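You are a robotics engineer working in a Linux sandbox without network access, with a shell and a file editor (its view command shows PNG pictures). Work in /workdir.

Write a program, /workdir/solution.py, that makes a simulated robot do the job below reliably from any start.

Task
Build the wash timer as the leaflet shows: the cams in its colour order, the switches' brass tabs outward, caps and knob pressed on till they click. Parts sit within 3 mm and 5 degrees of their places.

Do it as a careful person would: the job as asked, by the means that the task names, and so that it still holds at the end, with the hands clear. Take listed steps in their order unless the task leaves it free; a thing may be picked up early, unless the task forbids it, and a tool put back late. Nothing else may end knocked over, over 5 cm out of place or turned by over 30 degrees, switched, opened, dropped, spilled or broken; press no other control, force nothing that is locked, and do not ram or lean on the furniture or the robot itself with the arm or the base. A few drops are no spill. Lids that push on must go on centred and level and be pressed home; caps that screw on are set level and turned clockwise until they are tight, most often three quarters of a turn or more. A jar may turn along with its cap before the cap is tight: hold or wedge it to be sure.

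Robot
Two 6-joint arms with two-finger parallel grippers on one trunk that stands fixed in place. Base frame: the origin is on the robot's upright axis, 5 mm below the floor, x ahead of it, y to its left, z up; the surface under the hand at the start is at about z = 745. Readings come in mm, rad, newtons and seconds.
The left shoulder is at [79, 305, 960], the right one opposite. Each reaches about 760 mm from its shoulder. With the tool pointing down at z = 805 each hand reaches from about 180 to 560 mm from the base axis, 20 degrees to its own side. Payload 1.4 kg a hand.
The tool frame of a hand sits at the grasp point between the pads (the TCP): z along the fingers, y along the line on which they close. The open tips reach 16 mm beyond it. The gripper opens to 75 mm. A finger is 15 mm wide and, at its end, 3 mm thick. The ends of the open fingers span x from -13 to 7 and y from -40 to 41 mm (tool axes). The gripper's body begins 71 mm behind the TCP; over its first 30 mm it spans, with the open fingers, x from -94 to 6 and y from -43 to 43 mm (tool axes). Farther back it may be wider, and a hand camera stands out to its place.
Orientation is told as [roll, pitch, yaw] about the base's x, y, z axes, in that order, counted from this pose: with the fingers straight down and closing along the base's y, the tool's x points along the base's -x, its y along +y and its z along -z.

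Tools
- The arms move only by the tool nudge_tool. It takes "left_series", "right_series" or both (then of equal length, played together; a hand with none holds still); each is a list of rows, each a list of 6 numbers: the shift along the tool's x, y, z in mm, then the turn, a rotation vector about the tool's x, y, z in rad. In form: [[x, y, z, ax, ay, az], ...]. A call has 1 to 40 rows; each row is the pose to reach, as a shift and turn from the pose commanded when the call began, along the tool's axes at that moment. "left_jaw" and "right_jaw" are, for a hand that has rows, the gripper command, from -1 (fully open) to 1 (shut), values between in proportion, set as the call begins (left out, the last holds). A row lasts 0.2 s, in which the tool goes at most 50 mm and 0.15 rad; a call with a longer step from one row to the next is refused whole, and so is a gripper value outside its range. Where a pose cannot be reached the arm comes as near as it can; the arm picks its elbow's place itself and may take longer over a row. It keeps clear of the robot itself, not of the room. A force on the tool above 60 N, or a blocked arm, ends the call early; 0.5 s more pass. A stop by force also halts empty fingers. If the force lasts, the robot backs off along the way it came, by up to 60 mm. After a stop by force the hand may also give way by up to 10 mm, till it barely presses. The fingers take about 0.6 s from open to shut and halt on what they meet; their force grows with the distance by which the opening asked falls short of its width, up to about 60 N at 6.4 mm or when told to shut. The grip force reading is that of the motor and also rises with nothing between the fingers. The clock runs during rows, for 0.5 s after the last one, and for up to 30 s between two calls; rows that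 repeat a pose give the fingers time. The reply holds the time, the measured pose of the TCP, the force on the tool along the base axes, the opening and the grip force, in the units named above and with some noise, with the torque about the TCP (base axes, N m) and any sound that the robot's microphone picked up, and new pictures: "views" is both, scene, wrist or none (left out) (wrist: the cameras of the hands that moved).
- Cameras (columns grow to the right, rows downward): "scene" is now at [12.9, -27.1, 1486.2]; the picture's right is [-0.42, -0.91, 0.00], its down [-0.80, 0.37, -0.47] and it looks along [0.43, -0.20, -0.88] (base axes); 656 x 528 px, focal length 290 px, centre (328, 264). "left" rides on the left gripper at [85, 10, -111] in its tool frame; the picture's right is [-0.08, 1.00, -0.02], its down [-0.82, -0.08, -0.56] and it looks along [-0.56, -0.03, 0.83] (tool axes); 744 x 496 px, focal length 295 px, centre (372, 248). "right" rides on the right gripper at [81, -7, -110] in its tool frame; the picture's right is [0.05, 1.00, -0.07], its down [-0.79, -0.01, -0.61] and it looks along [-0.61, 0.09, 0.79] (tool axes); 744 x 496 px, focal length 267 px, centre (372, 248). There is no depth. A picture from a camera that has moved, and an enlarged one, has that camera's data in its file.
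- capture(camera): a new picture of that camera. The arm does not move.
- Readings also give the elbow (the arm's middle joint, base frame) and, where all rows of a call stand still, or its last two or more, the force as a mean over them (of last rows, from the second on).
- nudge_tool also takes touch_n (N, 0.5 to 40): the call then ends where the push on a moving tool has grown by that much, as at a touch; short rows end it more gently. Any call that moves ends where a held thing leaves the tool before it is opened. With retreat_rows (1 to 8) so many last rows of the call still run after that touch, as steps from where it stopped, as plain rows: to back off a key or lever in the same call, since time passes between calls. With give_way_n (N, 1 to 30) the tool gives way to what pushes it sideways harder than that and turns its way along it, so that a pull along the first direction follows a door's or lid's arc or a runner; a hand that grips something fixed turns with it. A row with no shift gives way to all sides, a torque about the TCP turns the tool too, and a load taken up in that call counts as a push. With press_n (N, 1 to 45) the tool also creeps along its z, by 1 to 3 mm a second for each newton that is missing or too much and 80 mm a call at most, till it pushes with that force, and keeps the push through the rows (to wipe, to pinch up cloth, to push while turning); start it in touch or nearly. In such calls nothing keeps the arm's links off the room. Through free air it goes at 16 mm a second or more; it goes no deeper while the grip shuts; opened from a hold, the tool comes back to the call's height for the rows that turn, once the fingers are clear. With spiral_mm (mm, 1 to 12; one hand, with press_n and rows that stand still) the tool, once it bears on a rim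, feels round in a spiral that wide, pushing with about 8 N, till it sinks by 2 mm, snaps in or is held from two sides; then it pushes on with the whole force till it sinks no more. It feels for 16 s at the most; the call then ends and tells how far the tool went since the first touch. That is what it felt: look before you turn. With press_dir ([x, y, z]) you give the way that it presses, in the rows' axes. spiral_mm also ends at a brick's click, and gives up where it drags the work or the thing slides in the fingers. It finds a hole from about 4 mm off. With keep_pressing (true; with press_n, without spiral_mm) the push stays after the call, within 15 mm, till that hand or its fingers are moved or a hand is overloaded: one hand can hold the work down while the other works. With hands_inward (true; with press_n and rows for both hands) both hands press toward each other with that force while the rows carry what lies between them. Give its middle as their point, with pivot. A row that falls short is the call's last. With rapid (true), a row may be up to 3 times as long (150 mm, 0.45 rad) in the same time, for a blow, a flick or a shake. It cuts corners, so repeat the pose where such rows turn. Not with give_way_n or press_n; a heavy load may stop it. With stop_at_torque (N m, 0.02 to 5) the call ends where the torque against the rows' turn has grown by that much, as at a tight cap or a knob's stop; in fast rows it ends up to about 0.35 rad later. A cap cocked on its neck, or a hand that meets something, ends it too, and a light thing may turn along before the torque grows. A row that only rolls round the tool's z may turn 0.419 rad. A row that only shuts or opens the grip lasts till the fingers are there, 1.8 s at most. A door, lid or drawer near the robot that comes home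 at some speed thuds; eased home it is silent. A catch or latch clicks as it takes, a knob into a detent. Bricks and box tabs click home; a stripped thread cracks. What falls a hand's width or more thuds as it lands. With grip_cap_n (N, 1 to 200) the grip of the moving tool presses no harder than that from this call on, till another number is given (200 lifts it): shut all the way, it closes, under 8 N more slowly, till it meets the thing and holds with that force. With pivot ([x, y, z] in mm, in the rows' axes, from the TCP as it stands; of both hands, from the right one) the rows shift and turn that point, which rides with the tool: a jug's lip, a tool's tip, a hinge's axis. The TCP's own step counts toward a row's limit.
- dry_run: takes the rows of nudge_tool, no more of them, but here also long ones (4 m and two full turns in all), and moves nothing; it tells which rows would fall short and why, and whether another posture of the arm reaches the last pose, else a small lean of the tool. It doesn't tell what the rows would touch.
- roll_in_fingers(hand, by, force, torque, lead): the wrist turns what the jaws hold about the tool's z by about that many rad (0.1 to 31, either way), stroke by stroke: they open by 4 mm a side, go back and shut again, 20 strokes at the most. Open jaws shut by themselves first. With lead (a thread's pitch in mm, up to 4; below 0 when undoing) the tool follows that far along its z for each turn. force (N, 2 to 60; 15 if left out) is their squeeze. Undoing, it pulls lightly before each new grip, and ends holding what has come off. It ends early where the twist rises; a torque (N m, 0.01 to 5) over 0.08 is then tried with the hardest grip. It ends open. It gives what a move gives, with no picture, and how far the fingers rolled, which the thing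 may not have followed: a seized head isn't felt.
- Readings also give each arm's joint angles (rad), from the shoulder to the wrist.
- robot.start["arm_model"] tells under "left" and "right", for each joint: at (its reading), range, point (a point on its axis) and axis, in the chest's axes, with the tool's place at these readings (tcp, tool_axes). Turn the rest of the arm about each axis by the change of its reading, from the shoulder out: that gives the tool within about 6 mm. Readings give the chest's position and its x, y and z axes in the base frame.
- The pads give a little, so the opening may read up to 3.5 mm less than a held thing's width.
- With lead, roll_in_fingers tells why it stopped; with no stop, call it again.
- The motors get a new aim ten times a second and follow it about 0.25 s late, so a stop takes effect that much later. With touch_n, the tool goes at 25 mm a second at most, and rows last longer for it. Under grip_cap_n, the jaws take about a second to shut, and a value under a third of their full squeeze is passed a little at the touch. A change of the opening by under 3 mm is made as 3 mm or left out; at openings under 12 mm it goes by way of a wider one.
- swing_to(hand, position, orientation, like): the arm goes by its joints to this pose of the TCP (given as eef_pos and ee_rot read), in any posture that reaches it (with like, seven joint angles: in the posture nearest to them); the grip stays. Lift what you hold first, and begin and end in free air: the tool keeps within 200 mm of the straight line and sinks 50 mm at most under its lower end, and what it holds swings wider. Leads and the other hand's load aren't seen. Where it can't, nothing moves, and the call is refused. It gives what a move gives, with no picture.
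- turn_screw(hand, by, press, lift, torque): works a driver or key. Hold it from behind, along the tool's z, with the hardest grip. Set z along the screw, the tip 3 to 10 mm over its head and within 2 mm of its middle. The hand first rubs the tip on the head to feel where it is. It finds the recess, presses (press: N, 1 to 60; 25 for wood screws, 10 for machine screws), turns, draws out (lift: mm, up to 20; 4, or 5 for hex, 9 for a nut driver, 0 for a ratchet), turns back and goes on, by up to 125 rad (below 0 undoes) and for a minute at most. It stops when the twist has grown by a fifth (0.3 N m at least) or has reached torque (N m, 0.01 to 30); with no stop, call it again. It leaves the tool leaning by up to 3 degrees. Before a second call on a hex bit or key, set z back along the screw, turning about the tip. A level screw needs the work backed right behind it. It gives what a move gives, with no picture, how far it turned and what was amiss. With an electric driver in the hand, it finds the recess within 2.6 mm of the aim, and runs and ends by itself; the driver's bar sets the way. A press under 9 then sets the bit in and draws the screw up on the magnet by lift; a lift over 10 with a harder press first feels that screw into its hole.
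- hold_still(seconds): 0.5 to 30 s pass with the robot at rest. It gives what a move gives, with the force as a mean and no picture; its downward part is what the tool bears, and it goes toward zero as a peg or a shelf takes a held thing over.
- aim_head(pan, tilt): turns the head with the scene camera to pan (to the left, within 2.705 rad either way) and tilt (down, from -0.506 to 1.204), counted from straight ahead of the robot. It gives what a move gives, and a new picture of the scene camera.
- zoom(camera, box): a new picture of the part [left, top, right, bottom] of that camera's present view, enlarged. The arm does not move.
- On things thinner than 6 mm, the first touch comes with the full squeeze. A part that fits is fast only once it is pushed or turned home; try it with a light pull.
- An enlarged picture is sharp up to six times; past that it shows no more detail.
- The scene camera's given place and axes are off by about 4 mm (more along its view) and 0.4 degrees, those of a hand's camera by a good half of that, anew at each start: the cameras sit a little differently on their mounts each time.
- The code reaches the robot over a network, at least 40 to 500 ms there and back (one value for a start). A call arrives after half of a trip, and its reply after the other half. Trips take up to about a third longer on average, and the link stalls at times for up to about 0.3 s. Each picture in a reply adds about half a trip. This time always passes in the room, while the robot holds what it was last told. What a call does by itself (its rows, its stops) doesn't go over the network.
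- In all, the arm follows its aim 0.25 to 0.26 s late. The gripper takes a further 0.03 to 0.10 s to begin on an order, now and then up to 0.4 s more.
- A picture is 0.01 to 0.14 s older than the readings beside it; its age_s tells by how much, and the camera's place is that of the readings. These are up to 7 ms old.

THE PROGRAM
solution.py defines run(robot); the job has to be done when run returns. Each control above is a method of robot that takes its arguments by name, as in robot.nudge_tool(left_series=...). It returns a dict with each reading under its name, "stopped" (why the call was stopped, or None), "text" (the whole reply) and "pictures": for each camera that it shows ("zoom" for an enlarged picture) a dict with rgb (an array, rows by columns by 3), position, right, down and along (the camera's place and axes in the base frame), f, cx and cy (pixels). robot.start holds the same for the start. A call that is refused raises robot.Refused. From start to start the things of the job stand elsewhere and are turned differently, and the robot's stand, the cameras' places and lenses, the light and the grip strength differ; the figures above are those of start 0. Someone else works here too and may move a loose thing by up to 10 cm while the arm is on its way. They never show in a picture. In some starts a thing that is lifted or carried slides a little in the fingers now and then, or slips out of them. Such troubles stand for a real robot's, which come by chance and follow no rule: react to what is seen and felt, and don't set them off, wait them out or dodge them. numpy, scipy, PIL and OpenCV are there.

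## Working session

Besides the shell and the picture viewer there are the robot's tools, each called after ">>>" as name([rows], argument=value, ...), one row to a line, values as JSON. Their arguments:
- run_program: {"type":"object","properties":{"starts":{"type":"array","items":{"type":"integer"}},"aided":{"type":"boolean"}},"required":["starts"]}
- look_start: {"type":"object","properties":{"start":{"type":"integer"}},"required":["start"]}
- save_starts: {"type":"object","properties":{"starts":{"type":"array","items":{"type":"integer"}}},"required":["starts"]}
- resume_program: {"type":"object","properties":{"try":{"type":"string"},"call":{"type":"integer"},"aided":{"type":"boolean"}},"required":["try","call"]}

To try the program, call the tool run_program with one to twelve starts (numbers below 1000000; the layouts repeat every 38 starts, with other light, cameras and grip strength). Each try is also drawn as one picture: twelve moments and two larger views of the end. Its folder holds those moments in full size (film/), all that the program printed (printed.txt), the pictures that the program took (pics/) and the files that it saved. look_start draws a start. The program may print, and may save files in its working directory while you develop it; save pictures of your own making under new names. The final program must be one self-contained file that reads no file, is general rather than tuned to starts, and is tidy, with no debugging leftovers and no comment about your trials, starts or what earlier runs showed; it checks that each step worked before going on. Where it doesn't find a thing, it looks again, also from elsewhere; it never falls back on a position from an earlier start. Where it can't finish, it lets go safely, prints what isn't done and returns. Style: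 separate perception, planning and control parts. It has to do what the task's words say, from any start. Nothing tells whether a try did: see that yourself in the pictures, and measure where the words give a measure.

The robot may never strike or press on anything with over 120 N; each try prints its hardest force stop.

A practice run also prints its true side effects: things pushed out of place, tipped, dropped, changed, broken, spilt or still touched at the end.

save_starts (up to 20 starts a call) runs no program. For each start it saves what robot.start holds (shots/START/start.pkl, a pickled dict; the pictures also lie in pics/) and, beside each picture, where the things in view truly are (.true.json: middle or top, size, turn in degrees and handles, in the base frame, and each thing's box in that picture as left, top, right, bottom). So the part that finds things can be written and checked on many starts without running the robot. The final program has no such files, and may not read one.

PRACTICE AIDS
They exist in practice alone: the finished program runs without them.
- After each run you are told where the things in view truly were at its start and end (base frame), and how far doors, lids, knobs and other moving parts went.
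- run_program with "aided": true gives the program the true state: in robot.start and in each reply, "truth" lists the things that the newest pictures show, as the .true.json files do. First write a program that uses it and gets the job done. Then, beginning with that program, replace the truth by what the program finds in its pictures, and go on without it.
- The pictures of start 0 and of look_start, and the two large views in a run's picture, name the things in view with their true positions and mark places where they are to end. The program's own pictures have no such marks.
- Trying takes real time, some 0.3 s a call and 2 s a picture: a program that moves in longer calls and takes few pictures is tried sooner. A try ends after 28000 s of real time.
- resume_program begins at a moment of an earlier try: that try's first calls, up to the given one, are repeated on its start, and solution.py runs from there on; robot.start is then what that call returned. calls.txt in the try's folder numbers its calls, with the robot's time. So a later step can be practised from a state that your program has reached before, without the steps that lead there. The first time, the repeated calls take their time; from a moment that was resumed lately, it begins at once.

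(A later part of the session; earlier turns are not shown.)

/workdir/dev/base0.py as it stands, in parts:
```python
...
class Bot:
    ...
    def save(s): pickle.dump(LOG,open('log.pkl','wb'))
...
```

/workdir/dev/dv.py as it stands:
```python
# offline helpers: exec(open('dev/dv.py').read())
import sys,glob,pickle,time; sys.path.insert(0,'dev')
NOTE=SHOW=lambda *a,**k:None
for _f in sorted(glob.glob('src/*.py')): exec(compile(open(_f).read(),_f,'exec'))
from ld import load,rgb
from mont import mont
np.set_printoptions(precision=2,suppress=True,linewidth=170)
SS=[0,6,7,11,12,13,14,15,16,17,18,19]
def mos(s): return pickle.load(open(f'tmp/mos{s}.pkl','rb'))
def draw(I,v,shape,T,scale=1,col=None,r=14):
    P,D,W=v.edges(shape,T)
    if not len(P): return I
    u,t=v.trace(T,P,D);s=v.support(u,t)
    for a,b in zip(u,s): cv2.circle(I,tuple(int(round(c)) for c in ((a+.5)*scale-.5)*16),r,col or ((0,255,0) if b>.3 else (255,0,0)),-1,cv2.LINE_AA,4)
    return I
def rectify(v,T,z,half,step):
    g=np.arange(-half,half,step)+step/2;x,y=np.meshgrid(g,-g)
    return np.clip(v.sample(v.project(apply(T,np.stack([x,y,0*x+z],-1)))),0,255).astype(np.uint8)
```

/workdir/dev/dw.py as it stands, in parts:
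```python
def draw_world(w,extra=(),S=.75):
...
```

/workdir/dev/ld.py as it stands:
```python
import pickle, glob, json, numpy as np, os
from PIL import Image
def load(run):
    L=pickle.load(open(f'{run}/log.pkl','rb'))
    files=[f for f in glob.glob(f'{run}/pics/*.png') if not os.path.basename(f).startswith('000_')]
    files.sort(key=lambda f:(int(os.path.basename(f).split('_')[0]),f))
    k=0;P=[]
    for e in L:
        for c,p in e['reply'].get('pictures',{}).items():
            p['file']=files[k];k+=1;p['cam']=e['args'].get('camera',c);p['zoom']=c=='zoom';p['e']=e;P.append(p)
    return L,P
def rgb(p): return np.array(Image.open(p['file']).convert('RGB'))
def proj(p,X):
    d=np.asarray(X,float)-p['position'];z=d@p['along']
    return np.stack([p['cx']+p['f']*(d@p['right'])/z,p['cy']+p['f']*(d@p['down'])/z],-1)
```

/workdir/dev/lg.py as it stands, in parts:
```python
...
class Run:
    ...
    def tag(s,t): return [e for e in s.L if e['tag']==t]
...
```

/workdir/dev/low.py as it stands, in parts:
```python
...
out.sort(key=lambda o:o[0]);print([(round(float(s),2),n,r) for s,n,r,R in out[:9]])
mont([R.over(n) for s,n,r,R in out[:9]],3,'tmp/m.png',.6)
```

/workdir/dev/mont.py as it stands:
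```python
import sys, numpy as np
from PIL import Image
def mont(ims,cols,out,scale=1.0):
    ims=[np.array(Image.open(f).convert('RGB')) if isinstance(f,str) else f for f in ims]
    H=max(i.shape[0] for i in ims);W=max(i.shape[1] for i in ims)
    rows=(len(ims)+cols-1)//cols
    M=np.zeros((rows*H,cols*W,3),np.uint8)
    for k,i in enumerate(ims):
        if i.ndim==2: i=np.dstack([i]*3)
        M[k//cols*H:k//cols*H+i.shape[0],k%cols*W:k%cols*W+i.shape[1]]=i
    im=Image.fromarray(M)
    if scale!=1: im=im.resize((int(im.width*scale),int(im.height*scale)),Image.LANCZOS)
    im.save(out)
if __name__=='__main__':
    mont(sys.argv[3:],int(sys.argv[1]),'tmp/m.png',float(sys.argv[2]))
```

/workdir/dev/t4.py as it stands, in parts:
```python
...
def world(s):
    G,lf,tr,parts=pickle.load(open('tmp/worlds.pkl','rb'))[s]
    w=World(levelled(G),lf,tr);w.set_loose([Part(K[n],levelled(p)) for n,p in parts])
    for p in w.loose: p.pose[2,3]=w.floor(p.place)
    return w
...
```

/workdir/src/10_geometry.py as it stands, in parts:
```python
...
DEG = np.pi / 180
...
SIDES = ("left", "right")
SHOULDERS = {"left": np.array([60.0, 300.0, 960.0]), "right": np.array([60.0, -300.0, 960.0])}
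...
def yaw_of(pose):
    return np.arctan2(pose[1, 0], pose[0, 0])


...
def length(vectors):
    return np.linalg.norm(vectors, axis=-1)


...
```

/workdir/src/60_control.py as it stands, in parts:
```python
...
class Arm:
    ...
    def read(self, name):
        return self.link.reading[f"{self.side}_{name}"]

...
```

```bash
cd /workdir && cat src/80_job.py src/45_arm_model.py src/47_looking.py
```

```text
# ==================================================================================================
# THE JOB
# ==================================================================================================

class Job:
    OUTLOOKS = [(1.6, 0.0), (2.1, -0.3), (2.1, 0.3)]      # bearing of the parked arms, head's turn

    def __init__(self, robot):
        self.link = Link(robot)
        self.head = HeadEye(self.link)
        self.hands = {side: Hand(self.link, side) for side in SIDES}
        self.parked = dict.fromkeys(SIDES)                # each arm's bearing, while it is parked
        self.world, self.steps = None, []

    @property
    def models(self):
        return {side: hand.arm.model for side, hand in self.hands.items()}

    @property
    def seats_left(self):
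        return self.steps[len(self.world.fitted):]

    def park(self, sides=SIDES, bearing=OUTLOOKS[0][0]):
        table = self.world.table if self.world else TABLE_GUESS + 40
        for side in sides:
            if self.parked[side] != bearing:
                self.hands[side].arm.park(table + TRAVEL_HEIGHT, bearing)
                self.parked[side] = bearing

    def call_on(self, side):
        """The hand that is to work next, with the other one out of its way."""
        self.park([other for other in SIDES if other != side and not self.parked[other]])
        self.parked[side] = None
        return self.hands[side]

    def read_table(self, view, gearbox):
        """Sets the world up from the first view that shows the gearbox and the leaflet."""
        leaflet = find_leaflet(view, gearbox[2, 3])
        colours = read_leaflet(view, leaflet.pose)
        NOTE("leaflet", True, score=leaflet.score, colours=colours)  # DEV
        if leaflet.score > 0.5 and colours:
            self.steps = assembly_steps(colours)
            self.steps = [seat for k, seat in enumerate(self.steps) if k in DEV_STEPS] + [seat for k, seat in enumerate(self.steps) if k not in DEV_STEPS]  # DEV
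            self.world = World(levelled(gearbox), leaflet.pose)

    def survey(self):
        """Finds all things anew with the head camera; what is missing, from other outlooks."""
        found, gearbox_seen = [], False
        for bearing, pan in self.OUTLOOKS:
            self.park(SIDES, bearing)
            self.head.turn(pan)
            view, world = self.head.view(), self.world
            if world:
                gearbox = find_gearbox(view, world.table, assembly_shape(world.fitted), [world.gearbox])
            else:
                gearbox = find_gearbox(view, TABLE_GUESS, GEARBOX.shape)
            if gearbox.score > 0.55 and not world:
                self.read_table(view, gearbox.pose)
            if gearbox.score <= 0.55 or not self.world:
                continue
            gearbox_seen = True
            missing = Counter(seat.kind for seat in self.seats_left) - Counter(part.kind for part in found)
            found += self.world.take_in(view, gearbox.pose, missing, found)
            NOTE("survey", True, g=gearbox.score, n=len(found), of=len(self.seats_left), trays=np.array([[*t[:2, 3], yaw_of(t) / DEG] for t in sorted(self.world.trays, key=lambda t: t[1, 3])]), low=sorted((round(float(part.score), 2), part.kind.name) for part in found)[:1])  # DEV
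            if len(found) == len(self.seats_left):
                break
        self.head.turn(0)
        if not gearbox_seen:
            raise Trouble("the gearbox or the leaflet is not to be seen")
        self.world.set_loose(found)

    def calibrate(self, side):
        for _ in range(4):
            try:
                agreed = self.call_on(side).calibrate(self.world)
            except Trouble:
                agreed = False
            self.park()
            if not self.head.gearbox_unmoved(self.world):
                self.survey()
            elif agreed:
                return
        raise Trouble(f"the {side} hand cannot tell where it is")

    def free_hands(self):
        """Sets down what a hand still holds."""
        for hand in self.hands.values():
            for _ in range(5):
                try:
                    hand.check_grip()
                    if hand.held:
                        hand.set_down(self.world, resting_place(self.models, self.world, hand.held))
                except Trouble as trouble:
                    NOTE("trouble", True, what="(freeing) " + str(trouble))  # DEV
                    continue

    def place(self, seat):
        """Gets a part onto a seat, in as many moves as that takes."""
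        world, penalties = self.world, np.zeros((len(SIDES), len(TILTS), len(AZIMUTHS)))
        fitting, clicks, troubles = None, self.link.clicks, []
        for _ in range(24):
            action = None
            try:
                wanted = sum(other.kind is seat.kind for other in self.seats_left)
                if fitting and sum(part.kind is seat.kind for part in world.loose) < wanted:
                    move, fitting = fitting, None
                    return self.call_on(move.side).make_sure(world, seat, move, clicks)
                action = next_action(self.models, world, self.seats_left, penalties)
                hand = self.call_on(action.side)
                NOTE("move", True, kind=action.part.kind.name, side=action.side, cost=action.cost, **(dict(drag=action.handle) if isinstance(action, Drag) else dict(tilt=action.grasp.tilt / DEG, stop=action.stopover is not None)))  # DEV
                NOTE("world", gearbox=world.gearbox, leaflet=world.leaflet, trays=world.trays, known=world.known_table, fitted=len(world.fitted), loose=[(p.kind.name, p.pose) for p in world.loose])  # DEV
                if isinstance(action, Drag):
                    hand.drag(world, action)
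                elif not hand.take(world, action.part, action.grasp):
                    continue
                elif action.stopover is not None:
                    hand.set_down(world, action.stopover)
                else:
                    fitting = action
                    hand.put_on(world, seat, action.turn)
                    world.loose.remove(action.part)
            except Trouble as trouble:
                NOTE("trouble", True, what=str(trouble))  # DEV
                troubles.append(trouble)
                if len(troubles) > 6:
                    raise
                if isinstance(action, Move):
                    penalties += action.grasp.likeness()
                self.free_hands()
                self.survey()
        raise Trouble(f"no way was found for the {seat.kind.name}")

    def build(self):
        self.survey()
        for side in SIDES:
            self.calibrate(side)
        for seat in self.steps:
            if len(self.world.fitted) >= len(DEV_STEPS): break  # DEV
            self.place(seat)
            self.world.fitted.append(seat)
        self.survey()  # DEV


def run(robot):
    job = Job(robot)
    try:
        job.build()
        print("The wash timer is built.")
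    except Trouble as trouble:
        left = [seat.kind.name for seat in job.seats_left] if job.world else ["all parts"]
        print(f"Stopped: {trouble}. Not fitted: {', '.join(left)}.")
    try:
        job.free_hands()
        job.park()
    except Trouble as trouble:
        print(f"The hands could not be drawn back: {trouble}.")


# ==================================================================================================
# PERCEPTION: where the hands truly are
# ==================================================================================================

class ArmModel:
    """An arm with the errors of its joints' zeros, its sag, its place and its camera's mount."""

    SPREADS = np.r_[[0.05] * 6, 0, 0.0015, 0.005, 0.007, 0.007, 0, [10] * 3, [3] * 3, [0.005] * 3]
    SCATTER = np.array([0.5, 0.5, 0.6, 0.0025, 0.0025, 0.002])

    def __init__(self, ideal, mount, errors=0.0):
        self.ideal, self.given_mount = ideal, mount
        self.zeros, self.sag, self.shift, mount_shift, mount_turn = np.split(
            errors * self.SPREADS, [6, 12, 15, 18])
        self.mount = make_pose(from_rotvec(mount_turn) @ mount[:3, :3], mount[:3, 3] + mount_shift)

    def tool(self, joints):
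        bent = joints + self.zeros + self.sag * self.ideal.weight_torques(joints)
        return shifted(self.ideal.forward(bent), self.shift)

    def jacobian(self, joints, point):
        return self.ideal.jacobian(joints + self.zeros, point)

    def joints(self, tool):
        """Joint angles within their stops that bring the tool to a pose, or near to it."""
        joints = self.ideal.clipped(self.ideal.inverse(shifted(tool, -self.shift))) - self.zeros
        return self.ideal.clipped(joints - self.sag * self.ideal.weight_torques(joints))

    def margin(self, tool):
        """As an angle: how far a pose is from a joint's stop, a straight elbow or the shoulder."""
        joints = self.ideal.inverse(shifted(tool, -self.shift))
        out = length((apply(tool, [[0, 0, 0], [95, 0, -117]]) - self.ideal.shoulder)[:, :2])
        return min(self.ideal.margin(joints), self.ideal.margin(joints - self.zeros),
                   joints[2] - self.ideal.LEAST_ELBOW, (out.min() - 110) / 300)

    def fitted_to(self, sightings):
        """The model that explains pairs of joint angles and camera poses, and each pair's miss."""
        def misses(errors):
            model = ArmModel(self.ideal, self.given_mount, errors)
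            return np.r_[np.ravel([difference(model.tool(joints), camera @ invert(model.mount))
                                   / self.SCATTER for joints, camera in sightings]), errors]

        best = least_squares(misses, np.zeros(len(self.SPREADS)))
        best = least_squares(misses, best.x, loss="cauchy", f_scale=2.5)
        left = np.abs(best.fun[:6 * len(sightings)]).reshape(-1, 6).max(1)
        return ArmModel(self.ideal, self.given_mount, best.x), left


# ==================================================================================================
# PERCEPTION: looking with the head and with the hands
# ==================================================================================================

def surroundings(kind, pose, margin):
    """Corners of a box round a thing."""
    outline = footprint(kind, np.eye(4))
    box = rectangle(*(outline.min(0) - margin), *(outline.max(0) + margin))
    top = max(prism.z1 for prism in kind.shape)
    return apply(pose, np.vstack([at_height(box, 0), at_height(box, top)]))


class HeadEye:
    """What the head camera tells."""

    ZOOM = 4

    def __init__(self, link):
        self.link = link

    def view(self):
        """One sharp view of the table, pieced together from enlarged pictures."""
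        wide = self.link.picture("scene")
        rgb = np.asarray(wide["rgb"], np.float32)
        height, width = (extent // self.ZOOM for extent in rgb.shape[:2])
        top = height // 6

        def tile(x, y):
            picture = self.link.picture("scene", (x, y, x + width, y + height))
            sharp = cv2.resize(np.float32(picture["rgb"]), (self.ZOOM * width, self.ZOOM * height))
            small = cv2.resize(sharp, (width, height), interpolation=cv2.INTER_AREA)
            gain = np.median((rgb[y:y + height, x:x + width] + 1) / (small + 1), (0, 1))
            return np.clip(sharp * gain, 0, 255).astype(np.uint8)

        mosaic = np.vstack([np.hstack([tile(column * width, top + row * height)
                                       for column in range(self.ZOOM)]) for row in range(3)])
        return View(dict(wide, rgb=mosaic, f=wide["f"] * self.ZOOM, cx=wide["cx"] * self.ZOOM,
                         cy=(wide["cy"] - top) * self.ZOOM))

    def turn(self, pan):
        """Turns the head by this much from where it looked at the start."""
        start = self.link.robot.start["head pan, tilt"]
        if abs(self.link.reading["head pan, tilt"][0] - start[0] - pan) > 0.05:
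            self.link.act("aim_head", pan=start[0] + pan, tilt=start[1])

    def gearbox_unmoved(self, world):
        wide = View(self.link.picture("scene"))
        box = wide.box_round(surroundings(GEARBOX, world.gearbox, 10), self.ZOOM)
        match = fit(View(self.link.picture("scene", box)), assembly_shape(world.fitted),
                    world.gearbox, LYING)
        NOTE("unmoved", True, score=match.score, d=difference(match.pose, world.gearbox))  # DEV
        return match.score > 0.5 and length(difference(match.pose, world.gearbox)[:2]) < 2


class HandEye:
    """What the camera of one hand tells."""

    def __init__(self, arm):
        self.arm = arm

    def view(self, points, blockers=(), zoom=5.0):
        arm, camera = self.arm, self.arm.camera
        picture = arm.link.picture(arm.side, camera.box_round(points, zoom))
        hand = [hull_planes(piece) for piece in apply(arm.tool, hand_solids(arm.opening))]
        return View(picture, camera.pose, [*hand, *blockers])

    def own_place(self, gearbox):
        """The camera's pose, told from how the gearbox looks from here."""
        view = self.view(surroundings(GEARBOX, gearbox, 45))
        match = track(view, GEARBOX.shape, gearbox, 60, [30, 30, 30, 0.1, 0.1, 0.1],
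                      turns=(-0.08, 0, 0.08))
        SHOW("own", view, GEARBOX.shape, match)  # DEV
        return Match(gearbox @ invert(match.pose) @ view.pose, match.score)

    def gearbox(self, guess, seats, held, reach):
        """The gearbox within reach of a guess, with these seats filled and that part in the hand."""
        blockers = solids_of(held.kind.shape, self.arm.tool @ held.pose) if held else []
        view, shape = self.view(surroundings(GEARBOX, guess, reach), blockers), assembly_shape(seats)
        match = track(view, shape, guess, reach, [5, 5, 5, 0.005, 0.005, 0.05])
        SHOW("gearbox", view, shape, match, guess=guess, seats=len(seats))  # DEV
        if match.score < 0.55:
            raise Trouble("the gearbox is not where it was")
        return match.pose

    def lying(self, part, reach):
        """The pose of a part on the table."""
        view = self.view(surroundings(part.kind, part.pose, reach + 3))
        guess = find_near(view, part, reach) if reach > 10 else part.pose
        match = track(view, part.kind.shape, guess, 8, [5, 5, 5, 0.01, 0.01, 0.05], depths=(-8, 0, 8))
        SHOW("lying", view, part.kind.shape, match, guess=part.pose, kind=part.kind.name)  # DEV
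        if match.score < 0.5:
            raise Trouble(f"the {part.kind.name} is not where it was")
        return match.pose

    def seated(self, gearbox, seats, seat, turn):
        """How the part on a seat sits, in the gearbox's frame; seats are those filled before."""
        poses = [gearbox @ level_pose(seat.x, 0, z, turn) for z in np.arange(seat.z, seat.entry + 4, 3)]
        shape = [prism for prism in assembly_shape(seats) if prism.z1 > seat.z + 1]
        for guesses in (poses[:1], poses):
            corners = np.vstack([surroundings(seat.kind, pose, 8) for pose in guesses])
            view = self.view(corners, solids_of(shape, gearbox))
            match = ranked(fit(view, seat.kind.shape, pose, [0.7, 0.7, 3, 0.02, 0.02, 0.1],
                               narrowing(view, pose, error)) for pose in guesses for error in (1, 3))[0]
            if match.score > 0.7:
                break
        SHOW("seated", view, seat.kind.shape, match, guess=poses[0], kind=seat.kind.name)  # DEV
        return Match(invert(gearbox) @ match.pose, match.score)

    def is_free(self, held, spot):
        """Whether nothing lies where the held part is to be set down."""
        outline = footprint(held.kind, spot)
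        grid = np.stack(np.meshgrid(*map(np.arange, outline.min(0) - 4, outline.max(0) + 4)), -1)
        points = at_height(grid[distance_to(outline, grid) < 2], spot[2, 3] + 4)
        view = self.view(points, solids_of(held.kind.shape, self.arm.tool @ held.pose), 2)
        seen = np.all([view.sees(points + shift) for shift in at_height(circle(9)[::8], 0)], 0)
        edges = length(view.sample(view.project(points), view.field(0))) > 0.8
        SHOW("free", view, held.kind.shape, Match(spot, (edges & seen).sum()), kind=held.kind.name, seen=seen.mean())  # DEV
        return (edges & seen).sum() < 35

    def held(self, kind, guess):
        """The pose of a part between the fingers, in the tool frame."""
        tool = self.arm.tool
        view = self.view(surroundings(kind, tool @ guess, 6))
        match = track(view, kind.shape, tool @ guess, 6, [3, 2, 3, 0.02, 0.1, 0.06], tool[:3, :3])
        SHOW("held", view, kind.shape, match, guess=tool @ guess, kind=kind.name, tool=tool, opening=self.arm.opening)  # DEV
        if match.score < 0.3:
            raise Trouble(f"the {kind.name} does not sit in the fingers as it should")
        return invert(tool) @ match.pose
```

```bash
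cd /workdir && cat src/30_vision.py src/40_finding.py
```

```text
# ==================================================================================================
# PERCEPTION: fitting shapes to the edges in a picture
# ==================================================================================================

def camera_pose(picture):
    left, _, right = np.linalg.svd(np.stack([picture[k] for k in ("right", "down", "along")], 1))
    return make_pose(left @ right, picture["position"])


def edge_field(image):
    """Per pixel the doubled direction of the gradient, of length 1 at a clear edge."""
    gx, gy = cv2.Sobel(image, -1, 1, 0, scale=1 / 8), cv2.Sobel(image, -1, 0, 1, scale=1 / 8)
    xx, yy, xy = (cv2.transform(a * b, np.ones((1, 3))) for a, b in ((gx, gx), (gy, gy), (gx, gy)))
    grain = 12 + 4 * min(float(np.median((xx + yy)[::5, ::5])), 15)
    return np.dstack([xx - yy, 2 * xy]) / (xx + yy + grain)[..., None]


def doubled(directions):
    """What edge_field holds on edges that run in these directions."""
    x, y = directions[..., 0], directions[..., 1]
    return np.stack([y * y - x * x, -2 * x * y], -1)


class Camera:
    def __init__(self, pose, focal, centre, size):
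        self.pose, self.focal = pose, float(focal)
        self.centre, self.size = np.asarray(centre, float), np.asarray(size)

    @property
    def eye(self):
        return self.pose[:3, 3]

    def depth(self, points):
        return (points - self.eye) @ self.pose[:3, 2]

    def project(self, points):
        local = (np.asarray(points, float) - self.eye) @ self.pose[:3, :3]
        return self.centre - 0.5 + self.focal * local[..., :2] / np.maximum(local[..., 2:], 1)

    def inside(self, pixels, border=3):
        return ((pixels >= border) & (pixels <= self.size - 1 - border)).all(-1)

    def box_round(self, points, most=6.0):
        """The part of the picture to enlarge so that it shows these points."""
        pixels = np.clip(self.project(points), 0, self.size)
        low, high = pixels.min(0), pixels.max(0)
        half = self.size / 2 * np.clip(((high - low) / self.size).max(), 1 / most, 1)
        middle = np.clip((low + high) / 2, half, self.size - half)
        return np.r_[middle - half, middle + half]


class View(Camera):
    """A picture with its camera, and the convex solids that hide things in it."""

    def __init__(self, picture, pose=None, blockers=()):
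        rgb = np.asarray(picture["rgb"])
        super().__init__(camera_pose(picture) if pose is None else pose, picture["f"],
                         (picture["cx"], picture["cy"]), rgb.shape[1::-1])
        self.image = cv2.GaussianBlur(rgb.astype(np.float32), (0, 0), 0.7)
        self.blockers = list(blockers)
        self._fields = {}

    def field(self, blur):
        if blur not in self._fields:
            self._fields[blur] = (cv2.GaussianBlur(self.field(0), (0, 0), blur) if blur
                                  else edge_field(self.image))
        return self._fields[blur]

    def sample(self, pixels, image=None):
        grid = pixels.reshape(-1, pixels.shape[-2], 2).astype(np.float32)
        values = cv2.remap(self.image if image is None else image, grid, None, cv2.INTER_LINEAR,
                           borderMode=cv2.BORDER_REPLICATE)
        return values.reshape(*pixels.shape[:-1], -1)

    def sees(self, points):
        seen = self.inside(self.project(points)) & (self.depth(points) > 75)
        for planes in self.blockers:
            seen &= ~hidden_by(planes, points, self.eye)
        return seen

    def colour(self, points):
        return np.median(self.sample(self.project(points)), 0)

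    def edges(self, shape, pose):
        """The edges of a shape that show in this view, in the shape's own frame."""
        points, directions, weights = visible_edges(shape, apply(invert(pose), self.eye))
        seen = self.sees(apply(pose, points))
        return points[seen], directions[seen], weights[seen]

    def trace(self, pose, points, directions):
        """Where edges lie in the picture and which way they run there."""
        pixels = self.project(apply(pose, points))
        return pixels, unit(self.project(apply(pose, points + 0.1 * directions)) - pixels)

    def support(self, pixels, tangents, blur=1.0):
        """How well the picture agrees with edges at these pixels, from -1 to 1."""
        return (self.sample(pixels, self.field(blur)) * doubled(tangents)).sum(-1)

    def edges_near(self, pixels, tangents, normals, reach):
        """Offset and quality of the three best edges within reach of each pixel."""
        step, gap = (0.5, 2) if reach < 8 else (1.0, 1)
        offsets = np.arange(-reach - 1, reach + 1.01, step)
        across = pixels[:, None] + normals[:, None] * offsets[:, None]
        profile = sum(self.sample(across + tangents[:, None] * k) for k in (-1, 0, 1)) / 3
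        slope = length(profile[:, gap:] - profile[:, :-gap])
        offsets = ((offsets[gap:] + offsets[:-gap]) / 2)[1:-1]
        before, here, after = slope[:, :-2], slope[:, 1:-1], slope[:, 2:]
        peaks = np.where((here >= before) & (here > after), here, 0)
        offsets = offsets + step / 2 * (before - after) / np.minimum(before - 2 * here + after, -1e-6)
        best = np.argsort(-peaks, axis=1)[:, :3]
        offsets, peaks = (np.take_along_axis(values, best, 1) for values in (offsets, peaks))
        offsets = offsets.clip(-reach - 1, reach + 1)
        agreement = self.support(pixels[:, None] + normals[:, None] * offsets[..., None],
                                 tangents[:, None])
        quality = peaks / (peaks + 10) * np.sqrt(peaks / (peaks[:, :1] + 1e-6))
        return offsets, quality * np.clip(agreement * 4 - 0.3, 0, 1)


@dataclass
class Match:
    """A pose that was fitted, and the share of the shape's edges that were found there."""

    pose: np.ndarray
    score: float


def fit(view, shape, guess, freedom, reaches=(8, 5, 3, 2, 2), axes=np.eye(3), expected=None):
    """Draws a shape onto the edges near it.

    freedom tells how far it may shift along and turn about the given axes, from the pose in which
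    it is expected, or else from the guess.
    """
    expected = guess if expected is None else expected
    frame = np.kron(np.eye(2), axes)
    prior = frame @ np.diag(1 / np.square(freedom)) @ frame.T
    pose = guess
    for reach in reaches:
        points, directions, weights = view.edges(shape, pose)
        if len(points) < 10:
            return Match(guess, 0.0)
        pixels, tangents = view.trace(pose, points, directions)
        normals = tangents[:, ::-1] * [1, -1]
        offsets, quality = view.edges_near(pixels, tangents, normals, reach)
        for scale in reach / np.array([2, 3, 4]):
            placed = apply(pose, points)
            misses = offsets - ((view.project(placed) - pixels) * normals).sum(1)[:, None]
            trust = quality / (1 + (misses / scale) ** 2) ** 2
            best = np.arange(len(points)), trust.argmax(1)
            misses, trust = misses[best], trust[best] * weights / (2 * scale) ** 2
            local = (placed - view.eye) @ view.pose[:3, :3]
            pull = np.c_[normals, -(normals * local[:, :2]).sum(1) / local[:, 2]]
            pull = pull * view.focal / local[:, 2:] @ view.pose[:3, :3].T
            jacobian = np.c_[pull, np.cross(placed - pose[:3, 3], pull)]
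            stiffness = jacobian.T @ (jacobian * trust[:, None]) + prior
            step = np.linalg.solve(
                stiffness, jacobian.T @ (trust * misses) - prior @ difference(pose, expected))
            pose = make_pose(from_rotvec(step[3:]) @ pose[:3, :3], pose[:3, 3] + step[:3])
    tolerance = max(1.0, 0.3 * view.focal / view.depth(pose[:3, 3]))
    found = (np.abs(misses) < tolerance) & (trust > 0)
    return Match(pose, found @ weights / weights.sum())


def slide(view, shape, guess, reach, turns=(0.0,), keep=1, blur=2.0):
    """The likeliest poses of a shape within reach (mm) of a guess, across the line of sight."""
    scale = view.depth(guess[:3, 3]) / view.focal
    count = min(int(reach / scale / blur), 40)
    steps = np.arange(-count, count + 1) * blur
    shifts = np.stack(np.meshgrid(steps, steps), -1).reshape(-1, 2)
    results = []
    for turn in turns:
        pose = guess @ level_pose(0, 0, 0, turn)
        points, directions, _ = view.edges(shape, pose)
        if len(points) >= 10:
            every = 1 + len(points) // 300
            pixels, tangents = view.trace(pose, points[::every], directions[::every])
            scores = view.support(pixels + shifts[:, None], tangents, blur).mean(1)
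            shift = view.pose[:3, :2] @ shifts[scores.argmax()] * scale
            results.append(Match(shifted(pose, shift), scores.max()))
    return [match.pose for match in ranked(results)[:keep]] or [guess]


def ranked(matches):
    return sorted(matches, key=lambda match: -match.score)


class Plan:
    """A view redrawn as if seen squarely onto a plane, to search it for flat outlines."""

    def __init__(self, view, plane, size, step, blur=1.0):
        """The plane is a pose: the plan runs from its origin along its x and y."""
        self.plane, self.step = plane, step
        grid = np.stack(np.meshgrid(*(np.arange(0, extent, step) for extent in size)), -1)
        pixels = view.project(apply(plane, at_height(grid, 0)))
        self.image = view.sample(pixels)
        self.shown = view.inside(pixels)
        edges = cv2.GaussianBlur(edge_field(self.image) * self.shown[..., None], (0, 0), blur)
        self.padded = [fft.next_fast_len(extent + int(30 / step)) for extent in self.shown.shape]
        self.spectrum = fft.fft2(edges[..., 0] + 1j * edges[..., 1], self.padded)

    def scores(self, points, directions, yaw):
        """How well an outline, turned by yaw, agrees with the plan at each place."""
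        rotation = rot_z(yaw)[:2, :2]
        columns, rows = np.rint(points @ rotation.T / self.step).astype(int).T
        stencil = np.zeros(self.padded, np.complex64)
        np.add.at(stencil, (rows % self.padded[0], columns % self.padded[1]),
                  doubled(directions @ rotation.T) @ [1, 1j] / len(points))
        scores = fft.ifft2(self.spectrum * np.conj(fft.fft2(stencil))).real
        return scores[:self.shown.shape[0], :self.shown.shape[1]]

    def search(self, points, directions, yaws, count, apart):
        """The best few places of an outline, at least apart (mm) from each other."""
        best, best_yaw = np.full(self.shown.shape, -1.0), np.zeros(self.shown.shape)
        for yaw in yaws:
            scores = self.scores(points, directions, yaw)
            best_yaw[scores > best] = yaw
            best = np.maximum(best, scores)
        matches = []
        for _ in range(count):
            _, score, _, (column, row) = cv2.minMaxLoc(best)
            spot = level_pose(column * self.step, row * self.step, 0, best_yaw[row, column])
            matches.append(Match(self.plane @ spot, score))
            cv2.circle(best, (column, row), int(apart / self.step), -1, -1)
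        return matches


# ==================================================================================================
# PERCEPTION: finding the things on the table
# ==================================================================================================

TABLE_GUESS = 742.0
WORK_AREA = np.array([[110.0, -820.0], [830.0, 820.0]])
HUES = {"red": 2, "orange": 26, "yellow": 52, "green": 140, "blue": 222}
LYING = np.array([4, 4, 2, 0.01, 0.01, 0.1])      # freedom of a thing that lies on the table


@dataclass(eq=False)
class Part:
    kind: Kind
    pose: np.ndarray
    score: float = 0.0

    @property
    def place(self):
        return self.pose[:3, 3]


def plan_of(view, area, z, step, blur=1.0):
    return Plan(view, level_pose(*area[0], z), area[1] - area[0], step, blur)


def turns_of(period, step):
    return np.arange(0, period - step / 2, step) if period else [0.0]


def find_gearbox(view, table, shape, guesses=()):
    plan = plan_of(view, WORK_AREA, table + DECK, 2.0)
    spots = plan.search(*face_edges(GEARBOX.shape, DECK), turns_of(np.pi * 2, 4 * DEG), 8, 40)
    guesses = [*guesses, *(spot.pose @ level_pose(0, 0, -DECK, turn)
                           for spot in spots for turn in (0, np.pi))]
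    freedom = [15, 15, 15, 0.005, 0.005, 0.1]
    best = ranked(fit(view, shape, guess, freedom, (8, 6, 4, 3, 2, 2)) for guess in guesses)[0]
    return track(view, shape, best.pose, 20, freedom)


def colour_mismatch(rgb, colour):
    """From 0 to 1: how unlike a white-balanced sample is to a named colour."""
    hue, saturation, _ = cv2.cvtColor(np.float32([[rgb]]), cv2.COLOR_RGB2HSV)[0, 0]
    vivid = np.clip((saturation - 0.12) / 0.15, 0, 1)
    if colour not in HUES:
        return vivid
    return min(1, abs(wrap(hue - HUES[colour], 360)) / 60 + (1 - vivid) / 2)


def ring(pose, radius, z):
    return apply(pose, at_height(circle(radius), z))


def best_turn(view, kind, pose):
    """The turn about its middle at which a disc agrees best with the view."""
    points, directions = (at_height(values, z) for values, z in
                          zip(face_edges(kind.shape, kind.height), (kind.height, 0)))
    weights = np.where(length(points[:, :2]) < 19, 3.0, 1.0)
    blur = max(1.0, round(0.25 * view.focal / view.depth(pose[:3, 3])))
    poses = [pose @ level_pose(0, 0, 0, turn) for turn in turns_of(kind.period, 2 * DEG)]
    pixels, tangents = np.stack([view.trace(each, points, directions) for each in poses], 1)
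    return poses[np.argmax(view.support(pixels, tangents, blur) @ weights)]


def search_pattern(kind):
    """The outline by which a kind is searched, and the turns in which it is tried."""
    if kind is SWITCH:
        return *face_edges(kind.shape, PLATE), turns_of(np.pi, 6 * DEG)
    if kind is BRIDGE:
        return *face_edges(kind.shape, PLATE), turns_of(np.pi, 2 * DEG)
    radii = {RATCHET: (23.8, 5.4), DIAL: (28, 25.8, 18.2, 5.4), SPACER: (8, 4.45), CAP: (8,),
             KNOB: (14.2, 11)}.get(kind, (23, 5.4))
    shape = [Prism(circle(radius), 0, spacing=radius / 8) for radius in radii]
    return *face_edges(shape, 0), [0.0]


def narrowing(view, pose, start):
    """Reaches in pixels for a fit whose guess may be off by start (mm)."""
    reach = max(4.0, start * view.focal / view.depth(pose[:3, 3]))
    return [*np.geomspace(reach, 2, 2 + int(np.log2(reach / 2) * 1.3)), 2]


def flat_contrast(view, pose):
    """How sharp an edge the view shows where a disc at this pose has the flat of its hole."""
    grid = np.stack(np.meshgrid(np.linspace(-3.6, 3.6, 19), np.arange(-4.2, -2.55, 0.1)), -1)
    rows = view.sample(view.project(apply(pose, at_height(grid, PLATE))))
    return np.sqrt(length(rows[3:] - rows[:-3])).mean(1).max()


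def settle(view, kind, pose, freedom):
    """Fits a part whose middle is known to a millimetre or two, in whatever turn."""
    def fitted(guess):
        return fit(view, kind.shape, guess, freedom, narrowing(view, pose, 2))

    if kind is SWITCH:
        return ranked(fitted(pose @ level_pose(0, 0, 0, turn)) for turn in (0, np.pi))[0]
    if kind.period <= np.pi:
        return fitted(pose)
    match = fitted(best_turn(view, kind, fitted(best_turn(view, kind, pose)).pose))
    if kind is RATCHET:
        match.pose = max((match.pose @ level_pose(0, 0, 0, tooth * 12 * DEG) for tooth in range(30)),
                         key=lambda each: flat_contrast(view, each))
    return match


def track(view, shape, guess, reach, freedom, axes=np.eye(3), turns=(0.0,), depths=(0.0,)):
    """Fits a thing within reach of a guess; from several starts, as like edges are easily mistaken."""
    sight = unit(guess[:3, 3] - view.eye)
    blur = round(max(2, max(0.5, reach / 30) * view.focal / view.depth(guess[:3, 3])))
    starts = [guess] + [pose for depth in depths for pose in
                        slide(view, shape, shifted(guess, depth * sight), reach, turns, 3, blur)]
    best = ranked(fit(view, shape, start, freedom, narrowing(view, start, error), axes)
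                  for start in starts for error in (1.5, 5))[0]
    for _ in range(2):
        again, slid = (fit(view, shape, start, freedom, (6, 4, 3, 2, 2, 2), axes, guess)
                       for start in (best.pose, *slide(view, shape, best.pose, 4)))
        best = max((best, again, slid), key=lambda match: match.score + 0.02 * (match is again))
    return best


def colour_penalty(view, part, white):
    """What to take off a match's score because its colour is wrong."""
    kind = part.kind
    if kind in (CAP, KNOB):
        radius = kind.shape[0].outline.max()
        body, ground = (view.colour(ring(part.pose, r, kind.height - 4)) / white
                        for r in (radius - 1.5, radius + 6))
        return 0.3 * colour_mismatch(body + 0.2, "white") + 0.3 * (body.sum() > 0.9 * ground.sum())
    face = view.colour(ring(part.pose, 12 if kind is not SWITCH else 7, PLATE)) / white
    for colour, cam in CAMS.items():
        if kind is cam:
            return 0.4 * colour_mismatch(face, colour)
    if kind is RATCHET:
        return 0.3 * max(0, colour_mismatch(face, "yellow") - 0.3)
    return 0.0


def footprint(kind, pose):
    """The convex outline of a thing as seen from above."""
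    corners = np.vstack([at_height(prism.outline, z) for prism in kind.shape
                         for z in (prism.z0, prism.z1)])
    return outline_of(apply(pose, corners))


def distance_to(outline, points):
    """Distance of points from a convex outline, below zero inside; a little short at corners."""
    sides = unit(np.roll(outline, -1, 0) - outline)
    normals = sides[:, ::-1] * [1, -1]
    normals *= np.sign(((outline - outline.mean(0)) * normals).sum(1))[:, None]
    return (np.asarray(points)[..., :2] @ normals.T - (outline * normals).sum(1)).max(-1)


def find_parts(view, wanted, area, table, white, taken, step=1.0, least=0.55):
    """Loose parts in an area. wanted gives the number of each kind; taken, outlines to pass over."""
    plans, spots, found = {}, {}, []
    for kind, count in wanted.items():
        if kind.height not in plans:
            plans[kind.height] = plan_of(view, area, table + 2 + kind.height, step, 1 / step)
        family = "cams" if kind in CAMS.values() else kind
        if family not in spots:
            tries = 12 if family in ("cams", RATCHET) else 40 if kind is CAP else 2 * count + 6
            spots[family] = plans[kind.height].search(*search_pattern(kind), tries, 12)
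        for spot in spots[family]:
            if all(distance_to(outline, spot.pose[:3, 3]) > 0 for outline in taken):
                match = settle(view, kind, raised(spot.pose, -kind.height), LYING)
                part = Part(kind, match.pose)
                part.score = match.score - colour_penalty(view, part, white)
                found.append(part)
    parts = []
    for part in ranked(found):
        room = sum(other.kind is part.kind for other in parts) < wanted[part.kind]
        if part.score > least and room and all(
                distance_to(footprint(other.kind, other.pose), part.place) > 3 for other in parts):
            parts.append(part)
    return parts


def find_near(view, part, reach):
    """A lying part within reach of where it is thought to be."""
    kind, matches = part.kind, [Match(part.pose, 0.0)]
    half = length(footprint(kind, np.eye(4))).max() + reach + 3
    area = part.place[:2] + np.array([[-half], [half]])
    plan = plan_of(view, area, part.place[2] + kind.height, 0.7, 1.3)
    turns = yaw_of(part.pose) + (np.arange(-20, 21, 2) * DEG if kind.period else np.zeros(1))
    for spot in plan.search(*face_edges(kind.shape, kind.height), turns, 4, 4):
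        if length(spot.pose[:2, 3] - part.place[:2]) < reach:
            matches.append(settle(view, kind, raised(spot.pose, -kind.height),
                                  [5, 5, 5, 0.01, 0.01, 0.1]))
    return ranked(matches)[0].pose


def find_trays(view, table, facing):
    """Poses of the trays, which lie about square to the table and have a bright rim."""
    def brightness(pose):
        lines = at_height([TRAY.points * scale for scale in (0.98, 1, 1.02)], 0)
        inner, rim, outer = view.sample(view.project(apply(pose, lines))) @ [2, 0, -1]
        return np.tanh((rim - np.maximum(inner, outer)) / 20).sum()

    plan = plan_of(view, WORK_AREA, table + TRAY_RIM, 2.0, 1.5)
    spots = plan.search(TRAY.points, TRAY.directions, facing + np.arange(-44, 45) * DEG, 2, 200)
    shifts = [level_pose(x, y, 0) for x in range(-16, 17) for y in range(-16, 17)]
    return [raised(max((spot.pose @ shift for shift in shifts), key=brightness), -TRAY_RIM)
            for spot in spots if spot.score > 0.45]


def find_leaflet(view, table):
    """The pose of the leaflet, which leans on the table and faces the robot."""
    points, directions = (at_height(values[::4], 0) for values in face_edges(LEAFLET, 0))
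    feet = np.stack(np.meshgrid(np.arange(420, 1000, 7), np.arange(-700, 700, 6)), -1)
    feet = at_height(feet.reshape(-1, 2), table + 4)
    guesses = []
    for facing in np.arange(-60, 61, 3) * DEG:
        rotation = rot_z(facing - np.pi / 2) @ rot_x(LEAFLET_LEAN)
        spots = feet[np.abs(np.arctan2(feet[:, 1], feet[:, 0]) - facing) < 30 * DEG]
        pixels = view.project(spots[:, None] + points @ rotation.T)
        _, tangents = view.trace(make_pose(rotation, spots.mean(0)), points, directions)
        scores = (view.support(pixels, tangents, 3.0) * view.inside(pixels)).mean(1)
        guesses.append(Match(make_pose(rotation, spots[scores.argmax()]), scores.max()))
    return ranked(fit(view, LEAFLET, guess.pose, [20, 20, 10, 0.05, 0.05, 0.1], (10, 8, 5, 3, 2))
                  for guess in ranked(guesses)[:4])[0]


def name_colours(samples):
    """Gives each of six white-balanced samples one of the cams' colours."""
    costs = np.array([[colour_mismatch(rgb, colour) ** 2 for colour in CAMS] for rgb in samples])
    rows, columns = linear_sum_assignment(costs)
    return [list(CAMS)[k] for k in columns] if costs[rows, columns].max() < 0.5 else None


def read_leaflet(view, leaflet):
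    """The cams' colours from the bottom up, as steps 3 to 8 call for them."""
    samples = []
    for step in range(3, 9):
        left, bottom, right, top = leaflet_panel(step)
        icon = circle(4, right - 11, top - 8.7) * [1, 0.6] + [0, 0.4 * (top - 8.7)]
        cam, paper = (view.colour(apply(leaflet, at_height(outline, 0)))
                      for outline in (icon, circle(3, left + 10, bottom + 8)))
        samples.append(cam / paper)
    return name_colours(samples)
```

```bash
cd /workdir && cat dev/lg.py dev/dw.py dev/t4.py | head -120; ls runs | tail -20
```

```text
exec(open('dev/dv.py').read())
import os
from PIL import Image
def NOTE(*a,**k): pass
def SHOW(*a,**k): pass
ALL=[*CAMS.values(),RATCHET,DIAL,SWITCH,BRIDGE,SPACER,CAP,KNOB];K={k.name:k for k in ALL}
STEPS=assembly_steps('red white blue yellow green orange'.split())
class Run:
    def __init__(s,name):
        s.dir=sorted(glob.glob('runs/'+name.replace(':','_start').rjust(3,'0')))[-1];s.L=pickle.load(open(s.dir+'/log.pkl','rb'))
        s.files=sorted((f for f in glob.glob(s.dir+'/pics/*.png') if not os.path.basename(f).startswith('000_')),key=lambda f:int(os.path.basename(f).split('_')[0]))
        s.shows={e['pic']:e for e in s.L if e['tag']=='show'}
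    def tag(s,t): return [e for e in s.L if e['tag']==t]
    def rgb(s,n): return np.array(Image.open(s.files[n-1]).convert('RGB'))
    def view(s,n):
        e=s.shows[n];return View(dict(rgb=s.rgb(n),f=e['f'],cx=e['c'][0],cy=e['c'][1]),e['cam'],e['blockers'])
    def shape(s,n):
        e=s.shows[n];return K[e['kind']].shape if 'kind' in e else assembly_shape(STEPS[:e.get('seats',0)])
    def over(s,n,pose=None):
        e=s.shows[n];I=draw(s.rgb(n),s.view(n),s.shape(n),e['pose'] if pose is None else pose)
        return cv2.putText(I,'%d %s %.2f'%(n,e['what'],e['score']),(5,20),0,.7,(255,0,255),2)
def draw_world(w,extra=(),S=.75):
    I=np.full((int(800*S),int(1000*S),3),255,np.uint8);y0=w.gearbox[1,3]+420
    def P(o,c,t=1): cv2.polylines(I,[np.int32(np.c_[y0-o[:,1],850-o[:,0]]*S)],True,c,t,cv2.LINE_AA)
    for o in w.tray_outlines(): P(o,(160,120,60))
    for p in TRAY_PEGS: P(apply(sorted(w.trays,key=lambda t:t[1,3])[0],at_height(p,0)),(160,120,60))
    P(w.known_table,(200,200,200));P(footprint(GEARBOX,w.gearbox),(0,0,0));P(BASE_PLATE[1],(99,99,99));P(apply(w.leaflet,at_height(LEAFLET[0].outline,0)),(0,150,0))
    for p in w.loose: P(footprint(p.kind,p.pose),(0,0,255))
    for s in SIDES: P(circle(500,*SHOULDERS[s][:2]),(255,200,200));P(circle(5,*SHOULDERS[s][:2]),(255,0,0))
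    for o in extra: P(o,(255,0,255))
    return I
exec(open('dev/dv.py').read())
import os
ALL=[*CAMS.values(),RATCHET,DIAL,SWITCH,BRIDGE,SPACER,CAP,KNOB];K={k.name:k for k in ALL}
if not os.path.exists('tmp/worlds.pkl'):
    R=pickle.load(open('tmp/found.pkl','rb'));W={}
    for s in SS:
        v=View(mos(s));G,parts=R[s];lf=find_leaflet(v,G[2,3]).pose;tr=find_trays(v,G[2,3],yaw_of(lf)+np.pi/2)
        W[s]=(G,lf,tr,parts)
    pickle.dump(W,open('tmp/worlds.pkl','wb'))
M={s:ArmModel(Kinematics(s),np.eye(4)) for s in SIDES}
def world(s):
    G,lf,tr,parts=pickle.load(open('tmp/worlds.pkl','rb'))[s]
    w=World(levelled(G),lf,tr);w.set_loose([Part(K[n],levelled(p)) for n,p in parts])
    for p in w.loose: p.pose[2,3]=w.floor(p.place)
    return w
if __name__=='__main__' and 't4' in sys.argv[0]:
  for s in (map(int,sys.argv[1:]) if sys.argv[1:] else SS):
    w=world(s);t=time.time();out=[]
    seats=assembly_steps('red white blue yellow green orange'.split())
    while seats:
        seat=seats[0];o=seat.kind.name[:3]+':';part=None
        for i in range(12):
            try: m=next_action(M,w,seats)
            except Trouble: o+='XXX';break
            if isinstance(m,Drag):
                o+='(drag%s%d t%d c%.1f)'%(m.side[0],length(m.way),180-lean_of(m.rotation)/DEG,m.cost);m.part.pose=m.trail(m.part.pose,m.way/np.ceil(length(m.way)/90-.01))[-1];continue
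            o+=('%s%d' if m.part.kind is seat.kind else '['+m.part.kind.name[:3]+'%s%d]')%(m.side[0].upper(),round(m.grasp.tilt/DEG))+'!'*int(m.cost>5.5)
            if m.stopover is None: part=m.part;break
            m.part.pose=m.stopover
        if any(c in o for c in '([X!') or m.grasp.tilt>.4: out.append(o)
        w.loose.remove(part or [p for p in w.loose if p.kind is seat.kind][0]);w.fitted.append(seats.pop(0))
    print(s,round(time.time()-t),' '.join(out),flush=True)
012_start11
012_start12
012_start14
012_start6
013_start0
013_start13
013_start14
013_start19
014_start1
014_start10
014_start11
014_start12
014_start2
014_start3
014_start4
014_start5
014_start6
014_start7
014_start8
014_start9
```

```bash
cd /workdir && cat dev/dv.py && cat > dev/mkw.py <<'EOF'
exec(open('dev/lg.py').read())
W=pickle.load(open('tmp/worlds.pkl','rb'))
for s in range(1,13):
    r=Run('014:%d'%s);e=r.tag('world')[0]
    W[s]=(e['gearbox'],e['leaflet'],e['trays'],e['loose'])
pickle.dump(W,open('tmp/worlds.pkl','wb'))
for s in sorted(W):
    G=W[s][0];print(s,G[:3,3].round(),round(yaw_of(G)/DEG),[round(length((G[:3,3]-SHOULDERS[k])[:2])) for k in SIDES],len(W[s][3]),[(t[:2,3].round().tolist(),round(yaw_of(t)/DEG)) for t in W[s][2]])
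EOF
python3 dev/mkw.py
```

```text
# offline helpers: exec(open('dev/dv.py').read())
import sys,glob,pickle,time; sys.path.insert(0,'dev')
NOTE=SHOW=lambda *a,**k:None
for _f in sorted(glob.glob('src/*.py')): exec(compile(open(_f).read(),_f,'exec'))
from ld import load,rgb
from mont import mont
np.set_printoptions(precision=2,suppress=True,linewidth=170)
SS=[0,6,7,11,12,13,14,15,16,17,18,19]
def mos(s): return pickle.load(open(f'tmp/mos{s}.pkl','rb'))
def draw(I,v,shape,T,scale=1,col=None,r=14):
    P,D,W=v.edges(shape,T)
    if not len(P): return I
    u,t=v.trace(T,P,D);s=v.support(u,t)
    for a,b in zip(u,s): cv2.circle(I,tuple(int(round(c)) for c in ((a+.5)*scale-.5)*16),r,col or ((0,255,0) if b>.3 else (255,0,0)),-1,cv2.LINE_AA,4)
    return I
def rectify(v,T,z,half,step):
    g=np.arange(-half,half,step)+step/2;x,y=np.meshgrid(g,-g)
    return np.clip(v.sample(v.project(apply(T,np.stack([x,y,0*x+z],-1)))),0,255).astype(np.uint8)
0 [ 458. -229.  743.] 47 [662, 405] 20 [([457.0, -527.0], -13), ([589.0, 30.0], -16)]
1 [ 395. -244.  741.] -13 [639, 340] 20 [([382.0, -583.0], -12), ([456.0, -7.0], -9)]
2 [ 383. -165.  734.] -13 [566, 350] 20 [([470.0, -398.0], -6), ([471.0, 165.0], -2)]
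3 [ 408. -119.  736.] 104 [545, 393] 20 [([454.0, 149.0], 8), ([556.0, -399.0], 14)]
4 [510. -20. 740.] -62 [552, 530] 20 [([460.0, -308.0], -11), ([614.0, 266.0], -25)]
5 [536. -40. 745.] -77 [585, 543] 20 [([619.0, -318.0], 12), ([476.0, 220.0], 12)]
6 [ 483. -184.  743.] -75 [643, 439] 20 [([510.0, 107.0], 1), ([536.0, -452.0], 8)]
7 [493. -69. 751.] -141 [569, 491] 20 [([547.0, -372.0], 19), ([492.0, 188.0], -2)]
8 [558. -95. 749.] -18 [635, 538] 20 [([571.0, -373.0], 4), ([568.0, 190.0], -3)]
9 [ 422. -130.  748.] 165 [562, 400] 20 [([463.0, 142.0], 6), ([550.0, -409.0], 9)]
10 [458. -31. 731.] 44 [518, 481] 20 [([629.0, -317.0], 16), ([482.0, 229.0], 20)]
11 [474.  62. 733.] 115 [478, 550] 20 [([569.0, -190.0], 8), ([494.0, 364.0], 14)]
12 [481. 173. 740.] 132 [440, 633] 20 [([462.0, -136.0], -13), ([580.0, 403.0], -15)]
13 [ 375. -138.  743.] 174 [539, 355] 20 [([479.0, -433.0], -7), ([468.0, 129.0], 0)]
14 [488. -27. 747.] -150 [539, 508] 20 [([642.0, -281.0], 11), ([512.0, 280.0], 12)]
15 [489.  24. 740.] -119 [510, 538] 20 [([528.0, -270.0], -9), ([578.0, 291.0], -5)]
16 [ 495. -146.  749.] 19 [623, 462] 20 [([524.0, 138.0], -3), ([536.0, -434.0], -2)]
17 [ 498. -185.  737.] -6 [654, 453] 20 [([459.0, -499.0], -24), ([565.0, 56.0], -8)]
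18 [ 448. -149.  750.] -55 [593, 416] 20 [([545.0, -412.0], 3), ([458.0, 140.0], 10)]
19 [ 420. -238.  750.] 14 [647, 366] 20 [([517.0, 9.0], -6), ([420.0, -535.0], -5)]
```

```bash
cd /workdir && cat > dev/w1.py <<'EOF'
__name__='x'
exec(open('dev/t4.py').read());exec(open('dev/dw.py').read())
Is=[]
for s in map(int,sys.argv[1:]):
    w=world(s);I=draw_world(w,S=.6);cv2.putText(I,str(s),(5,25),0,1,(0,0,0),2);Is.append(I)
from PIL import Image
Image.fromarray(np.vstack([np.hstack(Is[k:k+2]) for k in range(0,len(Is),2)])).save('tmp/m.png')
EOF
python3 dev/w1.py 1 4 5 8; ls runs/014_start5; ls runs/*.png 2>/dev/null | tail -3
```

```text
calls.txt
film
film.png
log.pkl
notes.txt
pics
printed.txt
solution.py
```

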